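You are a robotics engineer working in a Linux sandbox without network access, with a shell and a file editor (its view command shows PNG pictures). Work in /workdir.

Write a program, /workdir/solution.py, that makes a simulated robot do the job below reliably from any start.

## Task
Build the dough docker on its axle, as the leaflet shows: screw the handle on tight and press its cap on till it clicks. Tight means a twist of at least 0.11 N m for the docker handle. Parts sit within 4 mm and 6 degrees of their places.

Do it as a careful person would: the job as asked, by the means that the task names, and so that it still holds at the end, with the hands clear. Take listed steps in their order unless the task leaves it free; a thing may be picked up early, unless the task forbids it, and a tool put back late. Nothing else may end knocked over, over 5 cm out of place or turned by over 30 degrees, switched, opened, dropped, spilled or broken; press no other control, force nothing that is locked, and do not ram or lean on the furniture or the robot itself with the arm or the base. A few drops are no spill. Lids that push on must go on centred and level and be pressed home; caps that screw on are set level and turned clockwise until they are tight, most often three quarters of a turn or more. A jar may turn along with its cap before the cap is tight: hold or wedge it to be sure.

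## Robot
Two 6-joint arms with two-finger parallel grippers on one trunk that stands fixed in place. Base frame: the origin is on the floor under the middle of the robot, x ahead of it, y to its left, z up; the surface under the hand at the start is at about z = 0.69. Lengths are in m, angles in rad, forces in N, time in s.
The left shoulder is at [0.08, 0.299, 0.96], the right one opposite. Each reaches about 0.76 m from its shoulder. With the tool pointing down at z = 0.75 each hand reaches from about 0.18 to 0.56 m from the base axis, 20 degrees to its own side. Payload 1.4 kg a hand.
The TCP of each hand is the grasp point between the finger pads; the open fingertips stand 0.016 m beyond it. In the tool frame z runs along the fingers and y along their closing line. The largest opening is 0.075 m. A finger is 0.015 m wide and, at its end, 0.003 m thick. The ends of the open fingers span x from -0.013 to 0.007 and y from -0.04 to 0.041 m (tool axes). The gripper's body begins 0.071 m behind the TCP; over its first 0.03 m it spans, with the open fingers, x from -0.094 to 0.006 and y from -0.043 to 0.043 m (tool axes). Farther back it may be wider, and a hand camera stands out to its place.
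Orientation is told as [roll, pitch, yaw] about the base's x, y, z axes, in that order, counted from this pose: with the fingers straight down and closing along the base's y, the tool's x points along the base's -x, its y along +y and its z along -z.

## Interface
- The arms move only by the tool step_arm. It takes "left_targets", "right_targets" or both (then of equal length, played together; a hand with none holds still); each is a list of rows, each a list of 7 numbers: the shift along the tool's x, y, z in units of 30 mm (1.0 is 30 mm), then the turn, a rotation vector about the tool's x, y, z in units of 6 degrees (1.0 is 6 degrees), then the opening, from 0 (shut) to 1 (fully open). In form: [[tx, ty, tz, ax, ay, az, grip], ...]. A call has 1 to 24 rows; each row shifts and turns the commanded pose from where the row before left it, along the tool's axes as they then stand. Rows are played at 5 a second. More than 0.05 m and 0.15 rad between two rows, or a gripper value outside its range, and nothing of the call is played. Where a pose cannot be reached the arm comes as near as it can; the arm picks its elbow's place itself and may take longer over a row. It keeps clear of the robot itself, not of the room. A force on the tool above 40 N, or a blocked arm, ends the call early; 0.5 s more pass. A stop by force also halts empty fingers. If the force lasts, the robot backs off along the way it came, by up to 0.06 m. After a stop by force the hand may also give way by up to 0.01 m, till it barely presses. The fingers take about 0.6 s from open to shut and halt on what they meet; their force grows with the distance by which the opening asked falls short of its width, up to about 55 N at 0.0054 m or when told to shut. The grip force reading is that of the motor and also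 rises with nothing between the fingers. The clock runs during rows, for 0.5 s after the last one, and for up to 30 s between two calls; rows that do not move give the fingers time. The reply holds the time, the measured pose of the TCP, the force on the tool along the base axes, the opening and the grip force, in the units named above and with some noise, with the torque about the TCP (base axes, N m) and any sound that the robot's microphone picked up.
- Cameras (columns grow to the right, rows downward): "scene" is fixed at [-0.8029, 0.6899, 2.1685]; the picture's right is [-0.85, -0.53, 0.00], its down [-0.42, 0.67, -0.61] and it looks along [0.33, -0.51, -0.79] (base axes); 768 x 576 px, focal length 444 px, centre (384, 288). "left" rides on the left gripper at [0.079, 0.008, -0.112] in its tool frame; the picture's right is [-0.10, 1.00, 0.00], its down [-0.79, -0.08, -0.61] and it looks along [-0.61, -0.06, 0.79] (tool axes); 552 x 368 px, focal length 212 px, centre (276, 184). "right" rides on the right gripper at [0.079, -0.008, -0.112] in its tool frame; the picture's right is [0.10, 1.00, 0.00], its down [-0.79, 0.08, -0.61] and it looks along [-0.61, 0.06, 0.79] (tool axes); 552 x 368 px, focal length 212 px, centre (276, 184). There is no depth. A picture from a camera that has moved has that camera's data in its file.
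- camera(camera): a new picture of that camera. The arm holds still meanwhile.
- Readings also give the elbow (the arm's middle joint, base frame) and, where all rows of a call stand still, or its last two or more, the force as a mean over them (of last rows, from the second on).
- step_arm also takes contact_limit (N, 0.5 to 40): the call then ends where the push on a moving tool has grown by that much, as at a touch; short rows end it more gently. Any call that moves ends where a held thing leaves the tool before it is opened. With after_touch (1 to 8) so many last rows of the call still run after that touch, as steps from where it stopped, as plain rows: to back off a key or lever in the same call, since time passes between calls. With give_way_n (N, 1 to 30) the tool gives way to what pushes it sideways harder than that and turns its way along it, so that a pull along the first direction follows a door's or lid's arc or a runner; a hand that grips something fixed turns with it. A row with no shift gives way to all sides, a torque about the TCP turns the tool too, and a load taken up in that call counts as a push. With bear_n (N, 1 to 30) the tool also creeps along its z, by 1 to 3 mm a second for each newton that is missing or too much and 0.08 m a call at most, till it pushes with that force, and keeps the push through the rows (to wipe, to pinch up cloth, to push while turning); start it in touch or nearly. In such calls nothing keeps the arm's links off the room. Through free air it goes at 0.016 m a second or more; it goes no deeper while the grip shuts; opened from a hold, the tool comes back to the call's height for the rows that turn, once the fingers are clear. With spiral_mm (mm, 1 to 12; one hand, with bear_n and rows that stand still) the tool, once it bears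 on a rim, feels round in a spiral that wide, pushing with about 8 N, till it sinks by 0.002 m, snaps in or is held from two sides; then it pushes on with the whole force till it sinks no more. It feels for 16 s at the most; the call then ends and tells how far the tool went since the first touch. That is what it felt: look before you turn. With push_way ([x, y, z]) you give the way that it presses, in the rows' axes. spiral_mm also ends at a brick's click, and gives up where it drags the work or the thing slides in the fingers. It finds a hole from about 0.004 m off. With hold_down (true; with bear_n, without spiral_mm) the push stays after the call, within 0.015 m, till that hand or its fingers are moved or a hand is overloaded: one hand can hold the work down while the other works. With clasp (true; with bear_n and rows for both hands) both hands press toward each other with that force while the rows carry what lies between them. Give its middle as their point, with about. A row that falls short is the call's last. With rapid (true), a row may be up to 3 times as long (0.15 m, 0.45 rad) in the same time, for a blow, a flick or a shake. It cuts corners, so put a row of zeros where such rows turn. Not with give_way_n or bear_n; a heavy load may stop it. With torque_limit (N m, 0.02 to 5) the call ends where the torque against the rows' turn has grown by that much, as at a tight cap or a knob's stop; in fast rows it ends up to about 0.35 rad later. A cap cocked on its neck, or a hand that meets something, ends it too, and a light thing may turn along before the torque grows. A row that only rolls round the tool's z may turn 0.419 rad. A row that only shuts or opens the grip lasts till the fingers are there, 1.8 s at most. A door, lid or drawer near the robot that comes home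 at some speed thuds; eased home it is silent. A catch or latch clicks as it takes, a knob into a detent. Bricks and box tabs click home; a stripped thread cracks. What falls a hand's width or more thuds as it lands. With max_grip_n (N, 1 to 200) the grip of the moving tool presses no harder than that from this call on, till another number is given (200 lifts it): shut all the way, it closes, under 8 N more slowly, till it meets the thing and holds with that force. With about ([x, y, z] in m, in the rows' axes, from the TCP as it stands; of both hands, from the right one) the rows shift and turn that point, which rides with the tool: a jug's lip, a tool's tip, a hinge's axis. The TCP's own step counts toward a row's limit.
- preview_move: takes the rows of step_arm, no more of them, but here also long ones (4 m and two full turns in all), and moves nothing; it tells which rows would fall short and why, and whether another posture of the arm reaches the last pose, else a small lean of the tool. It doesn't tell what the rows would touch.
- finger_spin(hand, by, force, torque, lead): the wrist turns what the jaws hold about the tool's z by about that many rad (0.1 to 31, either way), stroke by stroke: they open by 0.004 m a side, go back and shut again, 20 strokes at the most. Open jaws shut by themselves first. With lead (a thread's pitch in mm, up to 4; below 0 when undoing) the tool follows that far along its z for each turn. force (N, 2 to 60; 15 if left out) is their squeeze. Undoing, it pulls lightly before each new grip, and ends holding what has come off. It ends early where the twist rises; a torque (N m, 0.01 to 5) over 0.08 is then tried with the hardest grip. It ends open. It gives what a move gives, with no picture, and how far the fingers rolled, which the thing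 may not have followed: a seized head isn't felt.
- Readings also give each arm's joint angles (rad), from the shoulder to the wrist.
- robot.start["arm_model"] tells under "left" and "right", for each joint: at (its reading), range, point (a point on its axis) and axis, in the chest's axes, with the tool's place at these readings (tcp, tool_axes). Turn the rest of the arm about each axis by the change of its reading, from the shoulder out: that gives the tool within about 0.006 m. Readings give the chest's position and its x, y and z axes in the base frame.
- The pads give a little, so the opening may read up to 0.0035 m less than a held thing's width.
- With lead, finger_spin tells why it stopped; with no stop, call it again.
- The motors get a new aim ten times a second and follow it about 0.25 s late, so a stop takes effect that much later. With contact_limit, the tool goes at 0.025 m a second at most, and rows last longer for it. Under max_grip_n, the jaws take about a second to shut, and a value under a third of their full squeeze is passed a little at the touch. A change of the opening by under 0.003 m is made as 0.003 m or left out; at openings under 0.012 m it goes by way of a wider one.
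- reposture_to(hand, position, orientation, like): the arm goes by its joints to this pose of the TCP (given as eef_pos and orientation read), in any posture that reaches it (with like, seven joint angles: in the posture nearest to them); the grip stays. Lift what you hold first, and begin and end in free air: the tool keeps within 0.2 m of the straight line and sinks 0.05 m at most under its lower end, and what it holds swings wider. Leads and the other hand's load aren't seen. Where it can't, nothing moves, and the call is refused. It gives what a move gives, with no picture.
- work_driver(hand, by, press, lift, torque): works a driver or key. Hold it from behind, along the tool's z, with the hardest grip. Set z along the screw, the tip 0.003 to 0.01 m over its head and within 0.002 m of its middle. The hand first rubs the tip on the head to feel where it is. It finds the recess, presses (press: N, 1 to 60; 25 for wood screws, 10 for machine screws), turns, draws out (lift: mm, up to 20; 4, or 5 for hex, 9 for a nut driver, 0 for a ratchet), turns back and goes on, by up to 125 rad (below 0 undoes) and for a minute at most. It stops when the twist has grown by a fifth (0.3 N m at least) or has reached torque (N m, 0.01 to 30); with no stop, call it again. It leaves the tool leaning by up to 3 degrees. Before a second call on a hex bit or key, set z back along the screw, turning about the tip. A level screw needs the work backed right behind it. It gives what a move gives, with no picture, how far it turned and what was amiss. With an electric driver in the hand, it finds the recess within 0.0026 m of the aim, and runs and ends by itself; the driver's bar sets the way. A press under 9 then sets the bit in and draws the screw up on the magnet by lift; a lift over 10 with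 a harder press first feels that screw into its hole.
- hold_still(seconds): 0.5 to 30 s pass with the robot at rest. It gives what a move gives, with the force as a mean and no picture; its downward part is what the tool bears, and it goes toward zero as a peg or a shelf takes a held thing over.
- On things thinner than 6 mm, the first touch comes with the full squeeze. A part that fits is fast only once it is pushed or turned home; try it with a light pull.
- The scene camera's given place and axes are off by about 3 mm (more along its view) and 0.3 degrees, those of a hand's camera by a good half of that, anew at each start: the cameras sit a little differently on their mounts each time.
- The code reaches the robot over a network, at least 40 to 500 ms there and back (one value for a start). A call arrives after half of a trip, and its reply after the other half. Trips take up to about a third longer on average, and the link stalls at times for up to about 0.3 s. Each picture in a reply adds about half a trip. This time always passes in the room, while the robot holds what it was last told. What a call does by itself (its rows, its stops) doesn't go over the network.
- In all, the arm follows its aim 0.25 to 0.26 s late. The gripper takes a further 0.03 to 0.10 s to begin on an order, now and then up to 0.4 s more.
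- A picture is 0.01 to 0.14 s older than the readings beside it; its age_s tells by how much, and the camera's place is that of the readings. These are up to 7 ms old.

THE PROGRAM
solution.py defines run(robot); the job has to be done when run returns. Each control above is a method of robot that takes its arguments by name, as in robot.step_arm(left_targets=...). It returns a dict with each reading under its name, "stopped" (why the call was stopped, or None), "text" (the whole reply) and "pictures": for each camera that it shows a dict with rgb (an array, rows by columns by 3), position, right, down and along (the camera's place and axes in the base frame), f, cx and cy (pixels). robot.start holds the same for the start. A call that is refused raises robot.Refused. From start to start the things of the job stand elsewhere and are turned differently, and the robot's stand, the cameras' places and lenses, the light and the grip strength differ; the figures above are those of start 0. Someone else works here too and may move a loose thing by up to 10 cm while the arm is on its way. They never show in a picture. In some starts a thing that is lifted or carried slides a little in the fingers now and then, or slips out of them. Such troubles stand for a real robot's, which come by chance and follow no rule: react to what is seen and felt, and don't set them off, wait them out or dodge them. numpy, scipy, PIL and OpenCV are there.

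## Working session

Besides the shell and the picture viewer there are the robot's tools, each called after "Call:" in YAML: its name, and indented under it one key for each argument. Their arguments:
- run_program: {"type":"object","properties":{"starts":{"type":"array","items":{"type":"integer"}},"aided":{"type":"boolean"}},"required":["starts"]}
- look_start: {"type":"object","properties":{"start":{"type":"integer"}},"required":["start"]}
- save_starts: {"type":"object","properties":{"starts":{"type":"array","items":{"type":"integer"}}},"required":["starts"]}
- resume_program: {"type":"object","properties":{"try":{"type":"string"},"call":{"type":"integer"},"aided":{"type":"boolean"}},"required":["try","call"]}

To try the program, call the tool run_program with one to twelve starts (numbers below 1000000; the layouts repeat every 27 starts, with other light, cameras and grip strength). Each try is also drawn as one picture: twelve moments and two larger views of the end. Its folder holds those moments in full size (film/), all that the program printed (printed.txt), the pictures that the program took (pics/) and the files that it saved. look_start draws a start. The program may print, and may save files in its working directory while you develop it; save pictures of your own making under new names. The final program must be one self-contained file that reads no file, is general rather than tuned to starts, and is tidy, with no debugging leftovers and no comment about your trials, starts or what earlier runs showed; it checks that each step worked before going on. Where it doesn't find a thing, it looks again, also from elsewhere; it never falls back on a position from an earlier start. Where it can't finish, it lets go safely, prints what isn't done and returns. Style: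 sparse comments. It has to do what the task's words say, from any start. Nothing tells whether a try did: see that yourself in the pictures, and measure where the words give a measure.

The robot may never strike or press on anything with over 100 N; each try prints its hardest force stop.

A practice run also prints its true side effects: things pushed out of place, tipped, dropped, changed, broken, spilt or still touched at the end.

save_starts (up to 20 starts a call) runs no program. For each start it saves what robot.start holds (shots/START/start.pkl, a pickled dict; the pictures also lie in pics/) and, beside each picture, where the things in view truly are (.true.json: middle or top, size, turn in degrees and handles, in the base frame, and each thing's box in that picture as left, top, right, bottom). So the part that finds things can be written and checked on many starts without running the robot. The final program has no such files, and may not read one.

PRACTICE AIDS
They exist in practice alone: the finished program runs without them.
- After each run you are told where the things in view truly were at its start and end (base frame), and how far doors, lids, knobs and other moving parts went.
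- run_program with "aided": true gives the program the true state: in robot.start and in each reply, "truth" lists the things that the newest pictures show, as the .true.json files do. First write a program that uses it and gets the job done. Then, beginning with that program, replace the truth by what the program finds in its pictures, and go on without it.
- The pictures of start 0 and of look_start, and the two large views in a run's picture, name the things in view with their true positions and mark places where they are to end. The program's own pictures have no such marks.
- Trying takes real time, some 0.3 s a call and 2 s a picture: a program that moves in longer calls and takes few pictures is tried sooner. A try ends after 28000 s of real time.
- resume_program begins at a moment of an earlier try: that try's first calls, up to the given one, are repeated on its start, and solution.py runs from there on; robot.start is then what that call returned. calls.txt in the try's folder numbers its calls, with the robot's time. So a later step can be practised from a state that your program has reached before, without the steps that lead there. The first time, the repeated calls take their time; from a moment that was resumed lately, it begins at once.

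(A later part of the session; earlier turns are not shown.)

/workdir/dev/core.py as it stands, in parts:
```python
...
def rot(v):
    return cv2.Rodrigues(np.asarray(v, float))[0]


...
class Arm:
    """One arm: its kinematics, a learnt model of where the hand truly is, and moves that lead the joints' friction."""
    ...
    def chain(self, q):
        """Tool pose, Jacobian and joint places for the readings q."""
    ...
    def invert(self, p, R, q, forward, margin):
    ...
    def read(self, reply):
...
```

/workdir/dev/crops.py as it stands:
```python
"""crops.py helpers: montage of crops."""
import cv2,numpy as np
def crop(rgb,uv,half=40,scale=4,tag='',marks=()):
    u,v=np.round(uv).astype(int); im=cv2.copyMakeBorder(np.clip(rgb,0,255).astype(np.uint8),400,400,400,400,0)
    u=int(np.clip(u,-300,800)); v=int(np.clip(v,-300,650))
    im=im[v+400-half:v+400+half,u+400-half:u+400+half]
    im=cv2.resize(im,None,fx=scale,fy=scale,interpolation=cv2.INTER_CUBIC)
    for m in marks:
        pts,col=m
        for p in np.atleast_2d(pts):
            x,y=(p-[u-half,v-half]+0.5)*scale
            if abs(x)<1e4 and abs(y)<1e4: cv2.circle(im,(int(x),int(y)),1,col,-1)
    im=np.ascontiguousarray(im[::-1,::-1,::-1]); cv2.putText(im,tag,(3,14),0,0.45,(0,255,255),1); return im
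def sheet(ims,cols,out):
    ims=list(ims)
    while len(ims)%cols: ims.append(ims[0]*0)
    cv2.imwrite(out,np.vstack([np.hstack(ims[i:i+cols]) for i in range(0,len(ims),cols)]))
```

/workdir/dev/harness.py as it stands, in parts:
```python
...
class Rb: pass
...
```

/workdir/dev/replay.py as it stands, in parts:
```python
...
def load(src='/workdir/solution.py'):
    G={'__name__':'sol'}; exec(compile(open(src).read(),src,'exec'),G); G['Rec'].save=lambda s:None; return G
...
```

View /tmp/v121.png

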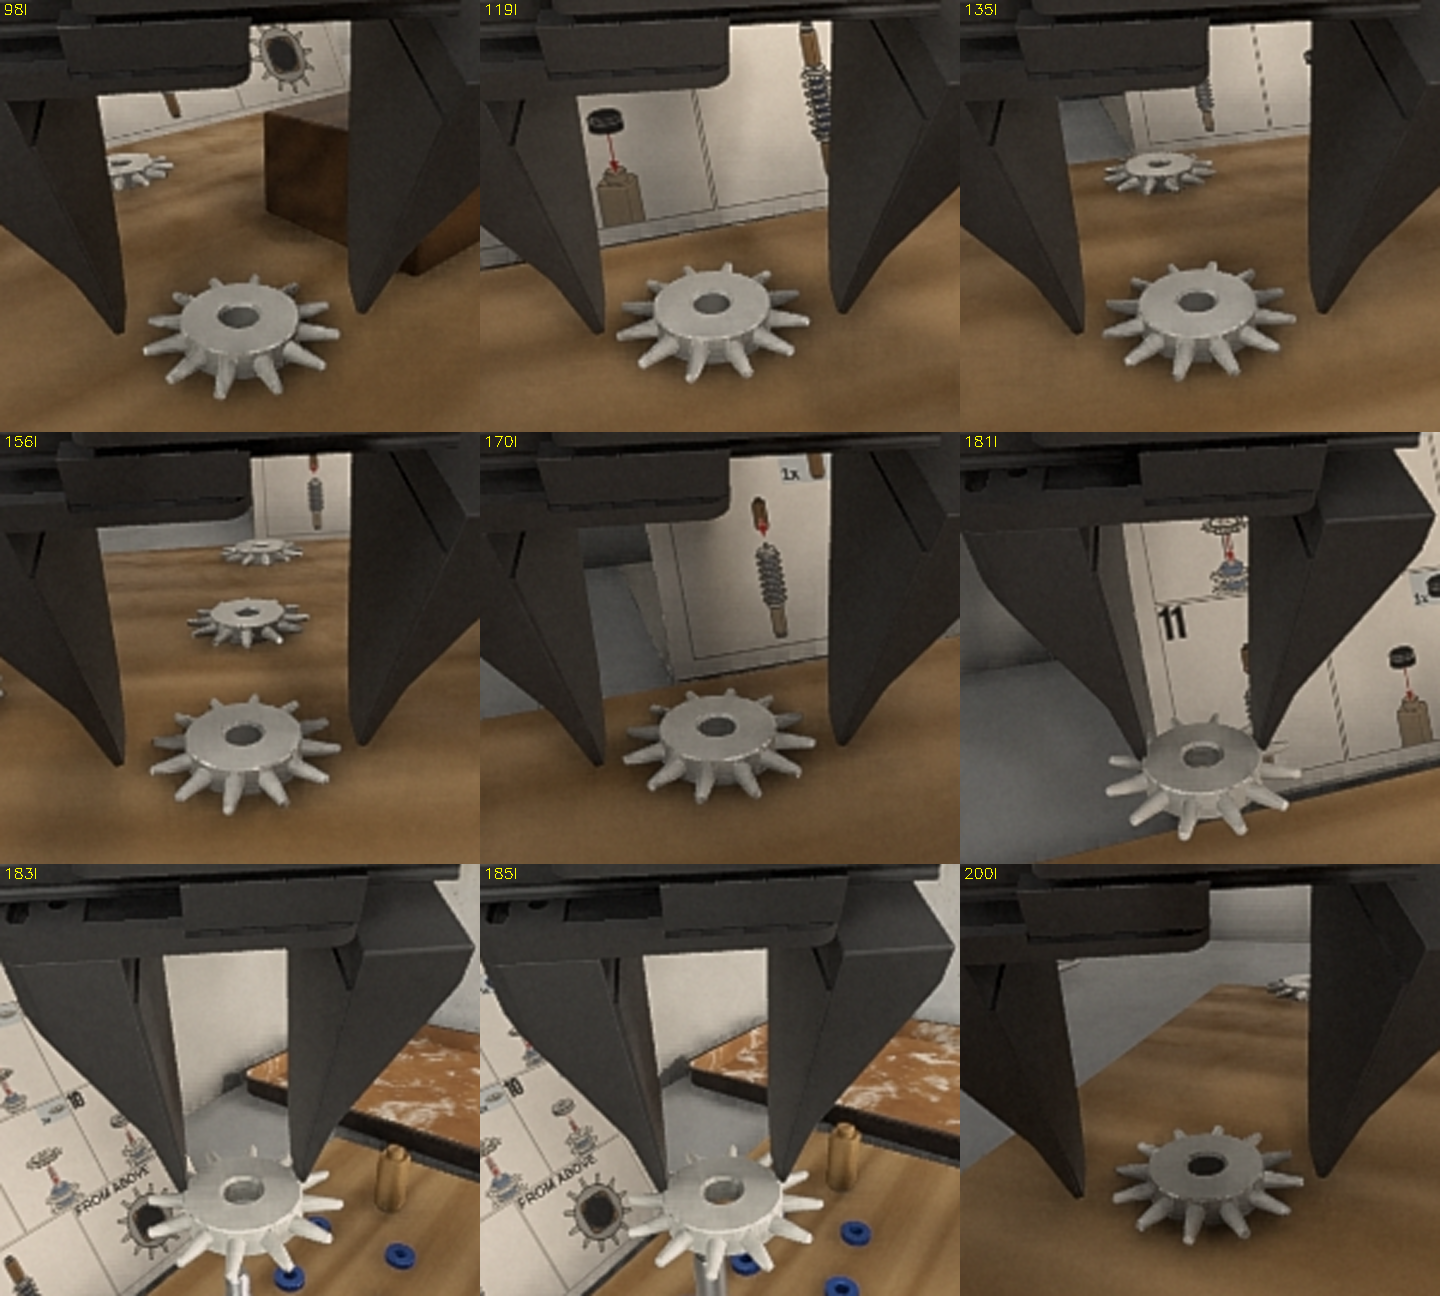

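```bash
cd /workdir; cat > /tmp/fr.py <<'E'
import sys; sys.path.insert(0,'/workdir/dev')
from harness import *
def track(run,side='left'):
    L=pickle.load(open(glob.glob('/workdir/runs/%s*'%run)[0]+'/log.pkl','rb'))
    rb=Rb(); rb.start=L[0][2]; a=Arm(rb,side); out=[]
    p,R=a.chain(a.q)[:2]; qc=a.q.copy()
    for i,(n,kw,r) in enumerate(L):
        if n=='step_arm' and side+'_targets' in kw:
            C=[qc]; q0=a.q.copy()
            for row in kw[side+'_targets']:
                p=p+R@np.array(row[:3])*0.03; R=R@rot(np.array(row[3:6])*np.radians(6))
                qc=a.invert(p,R,qc,a.chain,-0.1)[0]; C.append(qc)
            a.read(r)
            out.append(dict(i=i,C=np.array(C),q0=q0,q=a.q.copy(),F=a.force,stop=r['stopped'],kw={k:v for k,v in kw.items() if 'targets' not in k},t=r['clock']))
            if r['stopped'] or 'bear_n' in kw: p,R=a.chain(a.q)[:2]; qc=a.q.copy()
    return a,out
if __name__=='__main__':
    np.set_printoptions(precision=1,suppress=True,linewidth=220,formatter={'float':lambda x:'%6.1f'%x})
    a,T=track(sys.argv[1])
    for t in T:
        if int(sys.argv[2])<=t['i']<=int(sys.argv[3]):
            print('%3d'%t['i'],len(t['C'])-1,'dc',(t['C'][-1]-t['C'][0])*1e3,'dq',(t['q']-t['q0'])*1e3,'c-q',(t['C'][-1]-t['q'])*1e3,'Fz %.0f'%t['F'][2],'STOP'*bool(t['stop']))
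E
python3 /tmp/fr.py 015_start0 38 140
```

```text
 38 24 dc [ 932.4  415.4  838.4 -1184.9 -181.7 -379.3] dq [ 920.2  384.8  848.5 -1143.6 -156.2 -340.3] c-q [   4.5   21.0    0.4  -23.4  -15.8  -21.9] Fz 0 
 39 4 dc [   0.0    0.0    0.0    0.0    0.0    0.0] dq [   2.7    0.2    0.1  -10.5   -0.9   -5.6] c-q [   1.8   20.8    0.2  -12.9  -14.9  -16.3] Fz 1 
 41 9 dc [   1.6  168.9  -36.3 -190.3   36.9   -0.8] dq [   1.3  175.6  -21.0 -182.9   10.1   -1.6] c-q [   2.0   14.1  -15.1  -20.3   11.9  -15.5] Fz 0 
 42 4 dc [   1.2    0.0   25.9   -0.0    0.0   -0.1] dq [   0.5    0.0    3.1  -11.5    2.3   -4.0] c-q [   2.7   14.1    7.7   -8.9    9.7  -11.6] Fz 1 
 43 4 dc [   2.6  -44.7   20.4   -0.3    0.1   -0.1] dq [   1.0  -17.9   27.0   -1.7    0.3    0.9] c-q [   4.3  -12.7    1.1   -7.5    9.5  -12.6] Fz -1 
 44 8 dc [  -0.8  125.0  -42.1  -67.4  -31.3   36.2] dq [   0.2   97.2  -26.9  -58.7   -6.0    9.8] c-q [   3.3   15.0  -14.1  -16.2  -15.8   13.8] Fz 1 
 45 4 dc [   1.2  -55.8   27.9   -1.4   -0.1   -0.1] dq [   0.9  -17.1    8.1   -7.6   -1.4    0.2] c-q [   3.7  -23.6    5.7  -10.0  -14.6   13.6] Fz -2 
 46 4 dc [ -10.2   -0.2   12.4    0.1    0.0    0.1] dq [  -2.3   -3.6   19.8   -5.1   -1.3    3.9] c-q [  -4.3  -20.2   -1.7   -4.7  -13.2    9.8] Fz -2 
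 48 4 dc [  -3.9   56.6  -44.4    0.7    0.2    0.3] dq [  -3.8   18.7  -34.6    2.5   -1.2   -2.7] c-q [  -4.4   17.7  -11.5   -6.6  -11.8   12.8] Fz 1 
 49 4 dc [  -4.3  -43.6   28.8   -0.7   -0.1    0.1] dq [  -3.2   -2.7    7.8   -3.6   -1.3    0.5] c-q [  -5.4  -23.3    9.6   -3.7  -10.7   12.3] Fz -1 
 50 3 dc [  -1.9   -0.4   16.8    0.3    0.0   -0.1] dq [   2.5   -4.6   20.9   -0.2    2.2    7.8] c-q [  -9.9  -19.0    5.4   -3.2  -12.9    4.5] Fz -1 
 51 4 dc [  -3.1   45.5  -37.8    0.0    0.2    0.3] dq [  -5.4    9.6  -18.1    4.1   -2.4   -1.7] c-q [  -7.6   16.9  -14.3   -7.3  -10.2    6.5] Fz 0 
 52 4 dc [  -0.1  -46.7   43.6    0.8   -0.1   -0.1] dq [  -1.7  -11.6   26.2   -4.6    1.5    1.8] c-q [  -6.0  -18.2    3.1   -1.9  -11.8    4.6] Fz -2 
 53 4 dc [  10.6   47.7  -26.8   -1.0    0.0    0.2] dq [   3.0   11.6   -6.1    0.8   -2.8   -2.7] c-q [   1.6   17.8  -17.6   -3.7   -9.0    7.5] Fz 1 
 54 2 dc [   0.0    0.0    0.0    0.0    0.0    0.0] dq [   1.0   -0.1   -1.9    1.2    2.2    1.0] c-q [   0.6   18.0  -15.7   -5.0  -11.2    6.4] Fz 2 
 55 11 dc [  -0.2 -295.1  -32.9  317.2   -0.3    0.1] dq [  -0.7 -260.1  -27.3  293.9   -0.1   -1.4] c-q [   1.1  -17.0  -21.2   18.3  -11.3    8.0] Fz -2 
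 57 24 dc [ -34.6 -137.8 -695.6  880.9   -8.0  -50.5] dq [ -29.8 -168.4 -702.4  885.2   -6.7  -29.8] c-q [  -3.7   13.6  -14.4   14.0  -12.6  -12.7] Fz -1 
 58 9 dc [ -10.3  211.0 -231.7   15.6   -1.8   -6.7] dq [ -10.0  206.3 -220.2   20.0   -3.8   -5.5] c-q [  -4.1   18.4  -25.8    9.7  -10.6  -13.8] Fz -2 
 60 9 dc [  12.7    2.8  115.8 -138.5    0.2   39.7] dq [   5.4    6.2   84.2 -118.2    0.6   15.3] c-q [   3.2   15.0    5.8  -10.6  -11.1   10.6] Fz 0 
 62 4 dc [ -11.3  -53.4    9.0   -0.3   -0.4    0.0] dq [  -5.7   -8.5    1.2    0.6   -2.1   -0.8] c-q [  -2.4  -29.9   13.7  -11.6   -9.4   11.4] Fz -0 
 63 3 dc [  -0.9   -4.0    9.1    0.0    0.0   -0.0] dq [  -0.2   -6.4    6.9   -0.5   -0.1   -0.2] c-q [  -3.0  -27.6   15.9  -11.1   -9.3   11.6] Fz 0 
 64 9 dc [  12.6   55.9   52.8  -62.8   29.8  -34.3] dq [   5.1   11.2   57.3  -57.6    9.2   -9.7] c-q [   4.6   17.1   11.4  -16.3   11.3  -12.9] Fz 0 
 65 18 dc [  -0.1   71.5  138.6 -206.5   -0.9   28.0] dq [   2.0   77.7  127.6 -201.8   -0.8    2.4] c-q [   2.5   10.9   22.4  -21.1   11.2   12.7] Fz 1 
 66 2 dc [   0.0    0.0    0.0    0.0    0.0    0.0] dq [   1.0    0.4    0.9   -2.8    4.1    1.2] c-q [   1.5   10.6   21.5  -18.2    7.1   11.5] Fz 1 
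 67 11 dc [ -71.1 -212.0  176.9   39.2  -44.4  -90.9] dq [ -59.7 -177.3  176.4   10.4  -18.4  -64.9] c-q [ -10.0  -24.2   22.1   10.6  -18.9  -14.5] Fz -0 
 69 21 dc [-181.3  111.1  485.8 -633.1  177.7  405.1] dq [-183.9   74.5  496.6 -605.4  143.4  372.2] c-q [  -7.3   12.5   11.3  -17.1   15.5   18.3] Fz 1 
 71 8 dc [  -1.8  151.8   12.9 -178.5    5.1  -35.9] dq [  -2.9  153.9   15.7 -179.2   10.5   -2.6] c-q [  -6.2   10.3    8.5  -16.3   10.0  -15.0] Fz 2 
 72 7 dc [  12.1   66.6  -36.3  -70.6  -32.9   -1.5] dq [   3.6   70.2  -20.5  -70.3   -8.1   -4.5] c-q [   2.3    6.8   -7.3  -16.7  -14.7  -11.9] Fz 0 
 73 4 dc [ -12.4  -43.9   32.7   -0.6   -0.2    0.4] dq [  -3.7  -10.2   20.2  -10.0    0.2    3.1] c-q [  -6.4  -26.9    5.1   -7.3  -15.1  -14.6] Fz -1 
 74 4 dc [  -1.9   47.6    5.6    0.7   -0.0    0.1] dq [   0.8   10.9    3.1   -3.0   -0.8   -1.4] c-q [  -9.1    9.8    7.6   -3.6  -14.3  -13.2] Fz 2 
 76 2 dc [   0.0    0.0    0.0    0.0    0.0    0.0] dq [  -1.1    2.3    0.3   -2.6   -1.7    0.8] c-q [  -8.0    7.5    7.3   -1.0  -12.6  -14.0] Fz 7 
 77 11 dc [  14.5 -295.7  -68.9  316.2   30.7    1.2] dq [   3.9 -265.8  -41.4  293.0    3.0   -2.5] c-q [   2.6  -22.4  -20.1   22.2   15.0  -10.2] Fz -1 
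 79 24 dc [ 208.3   51.4 -891.7  925.7 -140.7 -292.5] dq [ 205.8   15.9 -896.0  930.8 -141.1 -319.2] c-q [   5.1   13.1  -15.8   17.0   15.4   16.4] Fz -1 
 80 6 dc [  36.5   61.4  -69.5    5.5    5.0   13.8] dq [  40.6   63.3  -72.0    6.7   12.4   14.0] c-q [   1.0   11.2  -13.2   15.9    8.1   16.2] Fz -1 
 82 9 dc [   1.8  -50.3  131.5 -133.0  -31.6  -40.5] dq [   1.9   -8.2  101.0  -99.5   -7.7   -3.9] c-q [   1.0  -30.9   17.2  -17.7  -15.8  -20.5] Fz 1 
 84 4 dc [   2.5   45.1  -39.1    0.1    0.1    0.1] dq [   0.8    3.3   -4.9    0.9   -0.8   -3.8] c-q [   2.7   11.0  -17.0  -18.5  -14.9  -16.5] Fz -1 
 85 8 dc [  -0.9   10.5   81.2  -56.1   30.1   35.8] dq [  -0.4    3.3   47.1  -54.4    4.5    2.1] c-q [   2.2   18.2   17.1  -20.2   10.8   17.2] Fz 1 
 86 19 dc [   0.8   64.7  158.3 -223.3    0.2    3.4] dq [   3.1   62.3  160.3 -225.7    1.8    9.8] c-q [  -0.1   20.6   15.1  -17.8    9.2   10.8] Fz 0 
 87 2 dc [   0.0    0.0    0.0    0.0    0.0    0.0] dq [   0.3    0.1    1.7   -2.2    1.1    3.1] c-q [  -0.4   20.5   13.4  -15.5    8.1    7.7] Fz 0 
 88 11 dc [ -70.7 -219.2  181.5   38.6  -49.5  -85.9] dq [ -60.8 -176.0  184.9   -3.0  -24.1  -62.1] c-q [ -10.3  -22.6   10.0   26.1  -17.3  -16.1] Fz 1 
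 90 24 dc [ 404.8  523.0 -564.5   69.1  295.9  636.0] dq [ 397.7  483.1 -534.3  118.7  262.5  602.2] c-q [  -3.1   17.3  -20.2  -23.6   16.2   17.7] Fz -1 
 91 9 dc [-163.7  208.6  -64.9 -203.7   32.4  118.1] dq [-162.4  212.3  -78.1 -210.5   33.9  117.6] c-q [  -4.4   13.6   -7.0  -16.7   14.6   18.2] Fz 1 
 93 9 dc [  10.0   71.9   74.6 -107.1    1.5    1.6] dq [   6.2   60.3   60.7 -115.8    6.4   10.1] c-q [  -0.5   25.2    6.9   -7.9    9.8    9.7] Fz 1 
 94 4 dc [   1.0    9.1  -24.7   -0.2   -0.1    0.2] dq [   0.1   15.8  -13.9    2.6    0.7    0.6] c-q [   0.4   18.5   -4.0  -10.7    8.9    9.2] Fz 2 
 95 4 dc [   1.6  -47.8   -5.3    1.3   -0.4    0.2] dq [   0.2   -2.3   -0.2   -1.8   -0.3    0.6] c-q [   1.9  -26.9   -9.0   -7.7    8.9    8.8] Fz -2 
 96 7 dc [ -13.2   76.2   -4.9  -28.8  -32.3  -40.7] dq [  -5.1   30.7   -2.2  -20.2  -10.2  -13.2] c-q [  -6.1   18.6  -11.7  -16.2  -13.1  -18.6] Fz 1 
 97 3 dc [   0.0    2.8  -10.1    0.0   -0.0    0.0] dq [  -0.2    0.5   -0.9   -5.8   -2.8   -4.6] c-q [  -5.9   21.0  -21.0  -10.4  -10.3  -14.0] Fz 1 
 99 3 dc [  -1.2    8.1  -10.5   -0.0    0.0   -0.0] dq [  -0.8    4.9  -14.4   -0.3   -1.5   -1.8] c-q [  -6.4   24.2  -17.0  -10.2   -8.8  -12.3] Fz 0 
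100 4 dc [  -1.5    2.9   37.9   -0.1   -0.1    0.1] dq [   0.2    3.1    9.2   -1.2    1.7    0.5] c-q [  -8.1   24.0   11.7   -9.0  -10.6  -12.6] Fz 0 
101 4 dc [  -1.8    0.2  -37.1    0.0    0.1   -0.1] dq [  -0.4    4.5  -18.0    3.2    0.5    0.4] c-q [  -9.5   19.7   -7.4  -12.2  -11.0  -13.1] Fz 1 
102 4 dc [  -1.0  -46.1   43.9    0.8    0.0    0.1] dq [  -0.5   -4.8   21.6  -10.7   -0.9    0.2] c-q [ -10.1  -21.6   14.9   -0.6  -10.1  -13.3] Fz 0 
103 4 dc [  -0.7   -3.1  -34.9    0.2    0.1   -0.1] dq [   0.2   -0.4   -7.4    1.8    1.2    0.4] c-q [ -10.9  -24.3  -12.7   -2.2  -11.1  -13.8] Fz 0 
104 4 dc [   0.0   -5.6   38.5   -0.0   -0.1    0.1] dq [  -1.0   -1.8    9.7   -1.1   -1.7   -1.1] c-q [  -9.9  -28.1   16.1   -1.1   -9.5  -12.6] Fz -1 
105 2 dc [   0.0    0.0    0.0    0.0    0.0    0.0] dq [  -1.3   -3.6    6.4   -1.9   -0.7   -1.1] c-q [  -8.6  -24.4    9.7    0.8   -8.7  -11.5] Fz -0 
106 11 dc [   2.2 -117.7  -61.9  176.0    1.6    1.0] dq [  -0.5 -105.1  -38.9  165.3    1.1   -0.1] c-q [  -5.9  -37.1  -13.3   11.5   -8.3  -10.3] Fz -2 
108 24 dc [-165.5 -598.6  144.2  472.1 -269.1 -633.9] dq [-161.4 -609.2  117.4  457.9 -262.2 -616.5] c-q [  -9.9  -26.5   13.5   25.7  -15.2  -27.7] Fz -0 
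109 5 dc [  -9.4   -2.4   10.0    7.2   -5.1  -34.7] dq [ -11.2   -2.8   13.4   13.2   -6.0  -48.1] c-q [  -8.1  -26.1   10.0   19.8  -14.3  -14.3] Fz -1 
111 11 dc [ -10.5   59.5  103.3 -147.1   -6.5  -13.7] dq [ -14.2   16.9   98.3 -112.3   -9.0  -11.8] c-q [  -4.4   16.4   15.0  -15.0  -11.9  -16.2] Fz 0 
113 4 dc [   0.1  -43.8    3.7   -0.0    0.0   -0.0] dq [  -1.3   -1.5    6.9   -3.9   -0.7   -3.3] c-q [  -3.0  -25.8   11.8  -11.1  -11.2  -12.9] Fz 0 
114 8 dc [  14.4   50.2   46.2  -54.9   30.0   35.8] dq [   6.1    6.1   47.7  -58.1    7.2    9.2] c-q [   5.2   18.2   10.3   -7.9   11.6   13.7] Fz 0 
115 19 dc [  -0.0   61.4  155.7 -220.1   -1.0    0.9] dq [   1.8   57.9  157.9 -220.6    1.0    2.4] c-q [   3.4   21.7    8.1   -7.4    9.6   12.1] Fz 2 
116 2 dc [   0.0    0.0    0.0    0.0    0.0    0.0] dq [  -0.2    0.6    4.8   -2.8   -1.2   -0.6] c-q [   3.6   21.1    3.2   -4.6   10.8   12.7] Fz 1 
117 11 dc [ -70.9 -219.7  180.9   38.5  -43.9  -84.3] dq [ -57.5 -175.0  171.6   10.2  -18.0  -55.7] c-q [  -9.8  -23.7   12.5   23.7  -15.1  -15.9] Fz -1 
119 24 dc [-488.2  415.2   -6.6 -428.1  269.0  599.1] dq [-488.7  374.9   -7.2 -391.2  236.7  570.2] c-q [  -9.3   16.7   13.1  -13.2   17.1   13.0] Fz 1 
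120 1 dc [   0.0    0.0    0.0    0.0    0.0    0.0] dq [  -0.3    0.3    0.0   -0.3   -0.1   -0.3] c-q [  -9.1   16.4   13.0  -12.8   17.2   13.3] Fz 2 
122 9 dc [  -2.3  104.3   20.8 -129.8    3.1  -36.1] dq [  -5.1  109.0   22.2 -135.5    6.1   -9.6] c-q [  -6.3   11.7   11.6   -7.1   14.2  -13.3] Fz 2 
123 7 dc [  13.8   40.2  -38.5  -40.6  -30.7   37.5] dq [   4.6   37.9  -18.1  -29.6   -6.4    8.4] c-q [   3.0   14.0   -8.7  -18.1  -10.1   15.8] Fz 2 
124 4 dc [ -11.1    5.3   41.6   -0.1   -0.0    0.1] dq [  -5.3    2.6   22.3  -11.1   -2.6    4.2] c-q [  -2.9   16.7   10.5   -7.0   -7.6   11.7] Fz 1 
125 4 dc [  -1.5    0.4  -39.8   -0.1   -0.1   -0.1] dq [   1.5    1.2  -16.7    1.2   -1.2   -1.2] c-q [  -5.9   16.0  -12.6   -8.4   -6.4   12.9] Fz 1 
126 4 dc [  -2.9   -0.4   42.8    0.1    0.1    0.1] dq [  -1.1   -0.1   18.0   -3.5    1.1    3.4] c-q [  -7.7   15.7   12.2   -4.7   -7.4    9.5] Fz 2 
127 4 dc [  -1.8  -42.1  -40.1   -0.0   -0.3    0.1] dq [  -1.1   -1.3  -18.9   -3.1   -0.1    0.5] c-q [  -8.4  -25.2   -9.0   -1.7   -7.6    9.1] Fz -0 
128 4 dc [  -2.0   -1.7   48.5    0.3    0.2   -0.0] dq [  -0.5   -1.0   23.9    0.4   -0.1   -1.1] c-q [  -9.9  -25.8   15.7   -1.8   -7.3   10.1] Fz -1 
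129 4 dc [  -1.5    0.7  -42.8   -0.2   -0.1   -0.0] dq [  -2.1    0.2  -19.1    0.6   -0.0    2.7] c-q [  -9.4  -25.4   -8.1   -2.6   -7.4    7.4] Fz 0 
131 4 dc [  11.0   47.9   37.1   -1.0    0.3   -0.0] dq [   4.8    9.9   17.4    0.8   -1.4    0.4] c-q [  -3.2   12.6   11.6   -4.4   -5.7    7.0] Fz 0 
132 4 dc [   1.5  -42.6  -32.0    0.9   -0.4    0.2] dq [   0.6   -2.8   -6.0   -3.3    0.9   -0.1] c-q [  -2.4  -27.2  -14.5   -0.3   -7.0    7.3] Fz -1 
133 4 dc [   0.5   43.4   -7.0   -0.8    0.2   -0.1] dq [  -1.3    2.0   -4.3    0.0   -2.1   -1.3] c-q [  -0.6   14.1  -17.1   -1.2   -4.7    8.5] Fz 0 
134 3 dc [   0.0    0.1   -3.9   -0.0   -0.0   -0.0] dq [  -0.3    0.7   -2.1    1.5    0.6    1.6] c-q [  -0.3   13.5  -18.9   -2.7   -5.3    6.9] Fz 0 
135 3 dc [   0.0    0.0   -2.7   -0.0   -0.0   -0.0] dq [   0.2   -0.7   -6.7    0.5    1.1   -0.2] c-q [  -0.5   14.3  -14.8   -3.2   -6.4    7.0] Fz 1 
136 4 dc [  -0.3   -0.5   37.5    0.2    0.2    0.0] dq [   0.9    0.6   13.9    1.5   -0.7   -0.2] c-q [  -1.6   13.1    8.7   -4.6   -5.5    7.3] Fz 1 
137 2 dc [   0.0    0.0    0.0    0.0    0.0    0.0] dq [   0.5    0.0    0.6   -0.6    0.2    0.5] c-q [  -2.1   13.1    8.1   -4.0   -5.7    6.8] Fz 0 
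138 2 dc [   0.0    0.0    0.0    0.0    0.0    0.0] dq [  -0.0    0.1    0.5   -0.6   -0.0   -0.0] c-q [  -2.1   13.0    7.6   -3.4   -5.7    6.8] Fz -0 
139 12 dc [   0.8 -218.7  -65.4  240.4    2.1    0.3] dq [  -0.3 -178.5  -29.1  200.5   -0.4    1.2] c-q [  -1.0  -27.2  -28.7   36.5   -3.2    5.8] Fz -1 
140 18 dc [  53.9 -375.6  602.4 -113.6  259.9  620.7] dq [  46.6 -386.9  568.3  -66.9  236.7  613.8] c-q [   6.3  -15.9    5.4  -10.3   20.0   12.8] Fz -1 
```

```bash
cd /workdir; ls -l --time-style=full-iso runs/015_start*/calls.txt runs/015_start*/solution.py runs/015*/log.pkl; cat > /tmp/fr2.py <<'E'
import sys; sys.path.insert(0,'/tmp')
from fr import *
np.set_printoptions(precision=1,suppress=True,linewidth=220)
for run in ('014_start1','015_start1','015_start0','010_start27','005_start3'):
  for side in ('left','right'):
    a,T=track(run,side)
    print(run,side,len(T))
    for j in range(6):
        S={'small':[], 'glide':[], 'long':[]}; last=None
        for t in T:
            dq=(t['q']-t['q0'])[j]*1e3; e=(t['C'][-1]-t['q'])[j]*1e3
            if t['stop'] or t['F'][2]>4: last=None; continue
            if abs(dq)>3 and dq*(t['C'][-1]-t['C'][0])[j]>0:
                if last and last[0]*dq<0:
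                    S['small' if len(t['C'])<=5 else 'glide' if abs(dq)<120 else 'long'].append((e-last[1])*np.sign(dq)/2)
                last=(np.sign(dq),e)
        print('   j',j,' '.join('%s n%d %.1f+-%.1f |'%(k,len(v),np.median(v),np.std(v)) for k,v in S.items() if len(v)>1))
E
python3 /tmp/fr2.py
```

```text
-rw-r--r-- 1 agent agent    10241 1970-01-01 00:00:00.000000000 +0000 runs/015_start0/calls.txt
-rw-r--r-- 1 agent agent 38851327 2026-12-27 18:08:00.156149214 +0000 runs/015_start0/log.pkl
-rw-r--r-- 1 agent agent    68223 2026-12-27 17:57:56.979049071 +0000 runs/015_start0/solution.py
-rw-r--r-- 1 agent agent     4080 1970-01-01 00:00:00.000000000 +0000 runs/015_start1/calls.txt
-rw-r--r-- 1 agent agent 15086303 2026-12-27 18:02:22.828133087 +0000 runs/015_start1/log.pkl
-rw-r--r-- 1 agent agent    68223 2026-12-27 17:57:56.951826891 +0000 runs/015_start1/solution.py
014_start1 left 40
   j 0 glide n5 5.1+-1.9 | long n3 7.7+-2.8 |
   j 1 glide n3 19.8+-0.6 | long n6 19.2+-7.6 |
   j 2 glide n6 16.2+-4.7 | long n6 18.7+-4.3 |
   j 3 glide n4 18.6+-2.4 | long n7 14.8+-4.2 |
   j 4 glide n5 9.7+-1.9 | long n6 11.4+-1.8 |
   j 5 glide n6 10.6+-2.3 | long n6 11.8+-1.8 |
014_start1 right 11
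   j 0 
   j 1 glide n2 17.6+-1.3 | long n4 17.6+-2.2 |
   j 2 glide n2 6.8+-5.1 | long n4 14.5+-2.7 |
   j 3 glide n2 14.1+-1.8 | long n5 17.4+-2.5 |
   j 4 long n7 13.5+-2.3 |
   j 5 glide n2 -3.8+-0.4 | long n7 14.8+-1.6 |
015_start1 left 154
   j 0 small n9 3.9+-0.9 | glide n24 3.9+-1.4 | long n5 2.7+-3.8 |
   j 1 small n18 20.6+-2.1 | glide n13 22.3+-8.4 | long n11 19.3+-8.8 |
   j 2 small n39 12.2+-3.6 | glide n24 13.6+-5.5 | long n7 13.1+-7.8 |
   j 3 glide n13 18.2+-6.5 | long n14 16.7+-6.4 |
   j 4 glide n24 9.9+-2.0 | long n7 11.8+-1.4 |
   j 5 glide n26 10.6+-3.7 | long n6 11.2+-2.4 |
015_start1 right 12
   j 0 
   j 1 glide n3 15.5+-0.4 | long n5 17.4+-2.8 |
   j 2 glide n2 8.1+-2.3 | long n4 14.3+-4.9 |
   j 3 glide n2 16.2+-2.9 | long n5 14.5+-2.9 |
   j 4 long n7 14.0+-4.6 |
   j 5 glide n2 -0.6+-1.6 | long n7 15.9+-4.4 |
015_start0 left 363
   j 0 small n33 3.6+-1.8 | glide n60 4.0+-1.5 | long n14 4.1+-2.5 |
   j 1 small n36 19.6+-5.5 | glide n38 21.5+-5.7 | long n33 21.0+-4.7 |
   j 2 small n92 11.4+-4.4 | glide n47 14.6+-5.6 | long n20 17.4+-5.4 |
   j 3 small n11 -1.7+-3.3 | glide n33 15.0+-8.8 | long n30 13.9+-9.1 |
   j 4 small n2 7.0+-7.1 | glide n59 12.3+-3.4 | long n24 15.1+-5.0 |
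   j 5 glide n65 14.2+-3.3 | long n24 16.5+-4.3 |
015_start0 right 33
   j 0 glide n5 5.3+-2.4 | long n2 9.0+-0.2 |
   j 1 glide n5 28.2+-9.0 | long n7 20.1+-5.3 |
   j 2 small n5 14.0+-3.0 | glide n8 12.4+-2.1 | long n6 13.8+-2.8 |
   j 3 glide n2 14.5+-0.7 | long n9 17.4+-5.2 |
   j 4 glide n8 11.7+-3.9 | long n8 11.9+-1.2 |
   j 5 glide n5 14.6+-5.3 | long n9 13.5+-1.9 |
010_start27 left 88
   j 0 glide n24 3.7+-0.9 | long n4 3.6+-1.7 |
   j 1 small n2 22.5+-1.5 | glide n12 22.2+-9.9 | long n10 19.1+-3.6 |
   j 2 small n2 16.2+-1.1 | glide n9 14.6+-4.8 | long n10 18.7+-3.5 |
   j 3 glide n6 19.5+-5.4 | long n15 15.0+-8.5 |
   j 4 glide n21 11.7+-3.2 | long n12 13.1+-5.5 |
   j 5 glide n21 14.4+-5.8 | long n12 16.4+-5.8 |
010_start27 right 11
   j 0 
   j 1 glide n2 17.7+-2.2 | long n4 18.0+-0.9 |
   j 2 glide n2 16.1+-0.8 | long n3 16.0+-1.8 |
   j 3 glide n2 15.4+-1.3 | long n5 14.9+-1.0 |
   j 4 glide n2 11.0+-0.7 | long n7 11.9+-1.0 |
   j 5 glide n2 9.3+-1.5 | long n6 15.3+-1.4 |
005_start3 left 213
   j 0 small n52 6.2+-1.1 | long n4 6.9+-2.3 |
   j 1 small n26 26.0+-4.7 | glide n2 25.6+-1.1 | long n6 23.2+-5.1 |
   j 2 small n39 18.2+-2.4 | long n10 19.8+-4.4 |
   j 3 small n43 23.3+-8.9 | glide n3 13.8+-9.5 | long n3 20.7+-4.2 |
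   j 4 small n25 19.3+-7.0 | glide n5 20.2+-3.9 | long n3 27.0+-3.5 |
   j 5 small n33 19.1+-6.1 | glide n2 15.0+-2.2 | long n8 30.0+-5.1 |
005_start3 right 115
   j 0 small n47 6.1+-2.4 | long n3 6.7+-11.1 |
   j 1 small n31 27.7+-21.5 | long n7 22.7+-5.4 |
   j 2 small n51 19.1+-17.0 | long n5 19.8+-4.5 |
   j 3 small n39 30.0+-19.2 | long n3 47.0+-5.0 |
   j 4 small n26 18.3+-8.2 | glide n4 16.2+-10.2 |
   j 5 small n35 22.1+-4.6 | long n3 26.4+-11.2 |
```

```bash
cd /workdir; python3 /tmp/fr.py 015_start0 296 310;  python3 /tmp/fr.py 015_start0 392 404; python3 /tmp/fr.py 015_start1 103 118; tail -22 runs/015_start0/notes.txt | cut -c1-160
```

```text
296 4 dc [   3.7   -6.5   50.4   -0.9    0.0   -0.2] dq [   0.7   -9.6   34.3  -12.7    2.0   -0.3] c-q [   4.4  -18.4   -8.4   12.4    2.7   10.7] Fz -0 
297 4 dc [   4.2    0.6  -17.2    0.5   -0.1    0.2] dq [   7.1    3.6  -10.2    1.6   -0.0    0.2] c-q [   1.4  -21.4  -15.4   11.3    2.6   10.8] Fz -0 
298 4 dc [ -13.7   -3.1   38.7   -0.9    0.5   -0.5] dq [  -5.4   -7.1   19.7   -8.6   -1.4    1.5] c-q [  -7.0  -17.4    3.7   19.0    4.4    8.8] Fz -1 
299 4 dc [  -3.1    1.3  -22.8    1.0    0.1    0.1] dq [  -0.6   -0.7    0.9   -2.2   -0.2   -0.5] c-q [  -9.6  -15.5  -20.0   22.3    4.7    9.4] Fz -2 
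300 3 dc [  -3.6   -0.3   -7.5    0.5    0.1   -0.0] dq [  -3.5    3.2  -12.0   12.8    1.9   -0.5] c-q [  -9.6  -18.9  -15.5   10.0    3.0    9.8] Fz -1 
301 2 dc [   0.0    0.0    0.0    0.0    0.0    0.0] dq [  -0.2    0.3   -1.9    1.6   -0.1   -0.2] c-q [  -9.4  -19.3  -13.6    8.4    3.1   10.0] Fz -0 
302 11 dc [   1.0  -84.0  -56.8  175.1  -29.1  -30.6] dq [  -1.3  -72.4  -44.8  150.5  -11.7   -6.1] c-q [  -7.1  -30.9  -25.5   32.9  -14.3  -14.5] Fz -1 STOP
303 10 dc [ 194.7   55.3  -53.5   44.2   -2.7   13.8] dq [ 192.8   24.7  -36.0   30.2   -0.8    2.5] c-q [   1.9   30.5  -17.5   14.0   -2.0   11.3] Fz 1 
304 8 dc [ -11.5    2.7  -49.2  -37.7    5.0    2.6] dq [  -5.8   10.8  -52.9   -3.9   -1.0   -0.5] c-q [  -3.7   22.4  -13.9  -19.8    4.0   14.4] Fz 0 
306 8 dc [  -4.2   50.4   71.3  -90.6    6.9    3.1] dq [  -0.4   51.2   43.9  -89.2    3.0    2.4] c-q [  -7.6   21.6   13.5  -21.2    7.9   15.1] Fz 1 
307 4 dc [  -8.2   -0.3  -42.0   -0.3   -0.1    0.2] dq [  -9.2    0.1  -12.7  -10.5    0.4    1.8] c-q [  -6.6   21.2  -15.9  -11.0    7.4   13.5] Fz 0 
308 4 dc [  11.1  -47.5   47.7    0.7   -0.1   -0.1] dq [   3.3   -2.9    7.7    0.0    0.0    4.9] c-q [   1.2  -23.5   24.1  -10.3    7.2    8.5] Fz -1 
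309 7 dc [   1.8   71.8  -30.8  -23.8    3.9  -37.9] dq [   1.8   25.9   -7.9   -1.8    0.1  -13.4] c-q [   1.3   22.4    1.2  -32.3   11.1  -16.0] Fz 1 
393 2 dc [   0.0    0.0    0.0    0.0    0.0    0.0] dq [   3.4    0.4    0.4   -2.7    1.2    0.3] c-q [   6.0   32.3    4.5  -10.2   10.3   12.1] Fz 3 
394 11 dc [  -1.5 -197.6  -62.8  213.8   -2.0    1.7] dq [   0.9 -144.2  -42.3  192.5   -1.5    1.9] c-q [   3.6  -21.1  -16.0   11.0    9.8   12.0] Fz -1 
396 24 dc [1012.8 -286.9 -338.2  703.9 -192.2 -448.3] dq [ 903.8 -343.5 -339.2  610.0 -182.8 -345.3] c-q [ 112.7   35.5  -15.0  104.9    0.4  -91.0] Fz -1 STOP
397 22 dc [-453.6  354.2  467.4 -704.3  225.6  440.8] dq [-452.1  335.9  453.8 -684.6  211.2  420.2] c-q [  -1.5   18.3   13.6  -19.7   14.4   20.6] Fz 1 
398 8 dc [  14.7  -48.1    6.5   43.6   -0.2   21.7] dq [   7.9   -2.3    1.1   23.2    2.9   26.4] c-q [   5.3  -27.5   19.1    0.7   11.3   15.8] Fz -1 
400 7 dc [ -16.6  110.7   21.3 -174.7  -34.8  -45.9] dq [  -7.1   56.8   29.7 -149.8  -12.9  -16.1] c-q [  -4.2   26.4   10.7  -24.2  -10.5  -14.0] Fz 0 
401 8 dc [   0.8   50.3  -40.2  -37.7   34.3   33.3] dq [   0.6   52.8  -12.8  -42.4   13.2    7.0] c-q [  -4.0   23.9  -16.7  -19.5   10.7   12.3] Fz 1 
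402 4 dc [  -0.2  -44.5   44.9   -0.0   -0.1   -0.1] dq [  -0.2   -1.1   15.9   -3.7    0.6    0.3] c-q [  -3.9  -19.5   12.3  -15.8   10.1   11.8] Fz -0 
404 4 dc [  -0.9   46.1  -40.4    0.2    0.1    0.1] dq [  -1.6    6.1   -9.1   -1.3   -2.1   -1.7] c-q [  -3.2   20.4  -19.0  -14.3   12.2   13.6] Fz 1 
103 3 dc [   3.2   -1.6    4.0    0.0   -0.1    0.0] dq [   1.3   -1.7    5.2   -5.6   -0.2    0.5] c-q [  -0.2  -18.2   19.9   16.3    3.3    0.7] Fz -0 
104 3 dc [   2.6   -1.1    2.4    0.0   -0.1    0.0] dq [   0.5   -2.4    4.4   -2.1    0.2    0.4] c-q [   1.9  -16.9   17.9   18.4    3.0    0.3] Fz 1 
105 2 dc [   0.0    0.0    0.0    0.0    0.0    0.0] dq [   0.0  -11.0    4.8    0.0   -5.6    1.5] c-q [   1.8   -5.9   13.1   18.3    8.6   -1.1] Fz 2 STOP
106 2 dc [   0.0    0.0    0.0    0.0    0.0    0.0] dq [   0.1   -3.1    1.5   -1.6    1.6    0.4] c-q [  -0.1    3.1   -1.5    1.6   -1.6   -0.4] Fz 0 
107 12 dc [ -16.3 -169.4  -66.7  236.2   -0.6  -34.5] dq [  -9.4 -135.5  -49.6  212.4   -2.5  -25.8] c-q [  -7.0  -30.7  -18.5   25.5    0.4   -9.0] Fz -2 
108 6 dc [  14.9  -38.7   37.0  -43.5    1.1   31.9] dq [   5.9  -41.9    1.1   -2.7    0.5   13.7] c-q [   2.0  -27.6   17.4  -15.3    1.0    9.3] Fz -0 
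109 6 dc [ -12.2   49.7   20.7   -5.8    1.9    8.7] dq [  -3.7    6.3   22.2   -4.9    1.1   11.4] c-q [  -6.5   15.8   16.0  -16.2    1.7    6.6] Fz 0 
110 24 dc [ -13.5  573.4 -1064.7  510.8  134.1  313.7] dq [ -27.5  555.0 -1014.6  466.0  125.0  304.0] c-q [   7.5   34.2  -34.2   28.6   10.8   16.2] Fz -0 
111 4 dc [   0.0    0.0    0.0    0.0    0.0    0.0] dq [   0.4    4.5  -10.4    6.4    3.4    6.6] c-q [   7.1   29.7  -23.7   22.2    7.4    9.6] Fz 1 
113 10 dc [   5.3   72.1   70.7 -129.8  -39.7  -72.3] dq [   4.7   73.3   46.1  -96.7  -23.3  -48.9] c-q [   7.7   28.5    0.8  -10.9   -9.0  -13.9] Fz 1 
114 4 dc [ -11.7    0.9  -45.7    0.1    0.1   -0.1] dq [  -3.7    1.9  -32.0   -5.0    0.9   -6.9] c-q [  -0.2   27.5  -12.9   -5.8   -9.8   -7.1] Fz -0 
115 4 dc [  -1.4  -45.0   35.7   -0.3    0.1    0.0] dq [  -1.0   -1.5   29.0   -3.3    1.2    0.3] c-q [  -0.7  -16.0   -6.3   -2.8  -10.9   -7.4] Fz -0 
116 7 dc [  14.5   73.6  -46.8  -18.7   37.4   46.9] dq [   4.7   28.2  -31.7   -8.0   14.7   27.6] c-q [   9.1   29.4  -21.4  -13.5   11.7   11.9] Fz 1 
117 4 dc [   1.4    7.3   20.0    0.2    0.1   -0.1] dq [   1.7    5.0   -4.8   -3.8    3.7    2.1] c-q [   8.9   31.7    3.5   -9.5    8.2    9.7] Fz 0 
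118 3 dc [   2.0   -0.2   20.5   -0.2    0.1   -0.1] dq [   0.8    2.3   16.3   -2.5   -0.6   -0.0] c-q [  10.0   29.2    7.7   -7.1    8.8    9.5] Fz 2 
[492]    solid handle 0.4572 [ 1.3 -1.7]
[492]    new spacer [ 0.5233 -0.1118  0.706 ] 0.3838
[492]    new wheel [0.4822 0.0927 0.7065] 0.5888
[492] look right 4 4 0.949
[494]    solid handle 0.4965 [-1.1 -0.2]
[494] look right 5 3 0.644
[494] plan spacer [ 0.5245 -0.1114  0.706 ] 0.0225 ('right', 0.5454, 0.4)
[496]    solid handle 0.5334 [0.5 1.3]
[496]    target 0.5293 (np.True_, array([-1.205 ,  0.1036]))
[496] look right 2 2 1.0169
[497] down [ 2.4382  1.2111 23.344 ] [0.5 0.4 0.9]
[499] down [2.851  1.4032 6.339 ] [-1.3 -1.2  0.3]
[501]    solid handle 0.5194 [0.8 1. ]
[501]    target 0.6369 (np.True_, array([-0.3157, -0.7579]))
[501] look right 1 1 0.2211
[501] centred [-0.2031  0.3472  3.4205] [0.6 0.1 1.5] TRUE ring d=[ 0.5 -1.6 -0. ] yaw 12.0 tilt 0
[502] shut 0.0248 [-0.0997  0.1421 -0.3243]
[504]    full 0.5511 [11.4322  1.5638 -7.1484] -0.1134 0.0
[504]    held 0.5824 [1.9608 1.0852 0.    ] 0.0 0.2618 w 0.0248 TRUE ring d=[ 3.6 -0.3  0.3] yaw 12.0 tilt 1
[504]    solid handle 0.5237 [0.3 2.7]
[504] look right 1 1 0.4681
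[504] TROUBLE no free place to set a thing down
```

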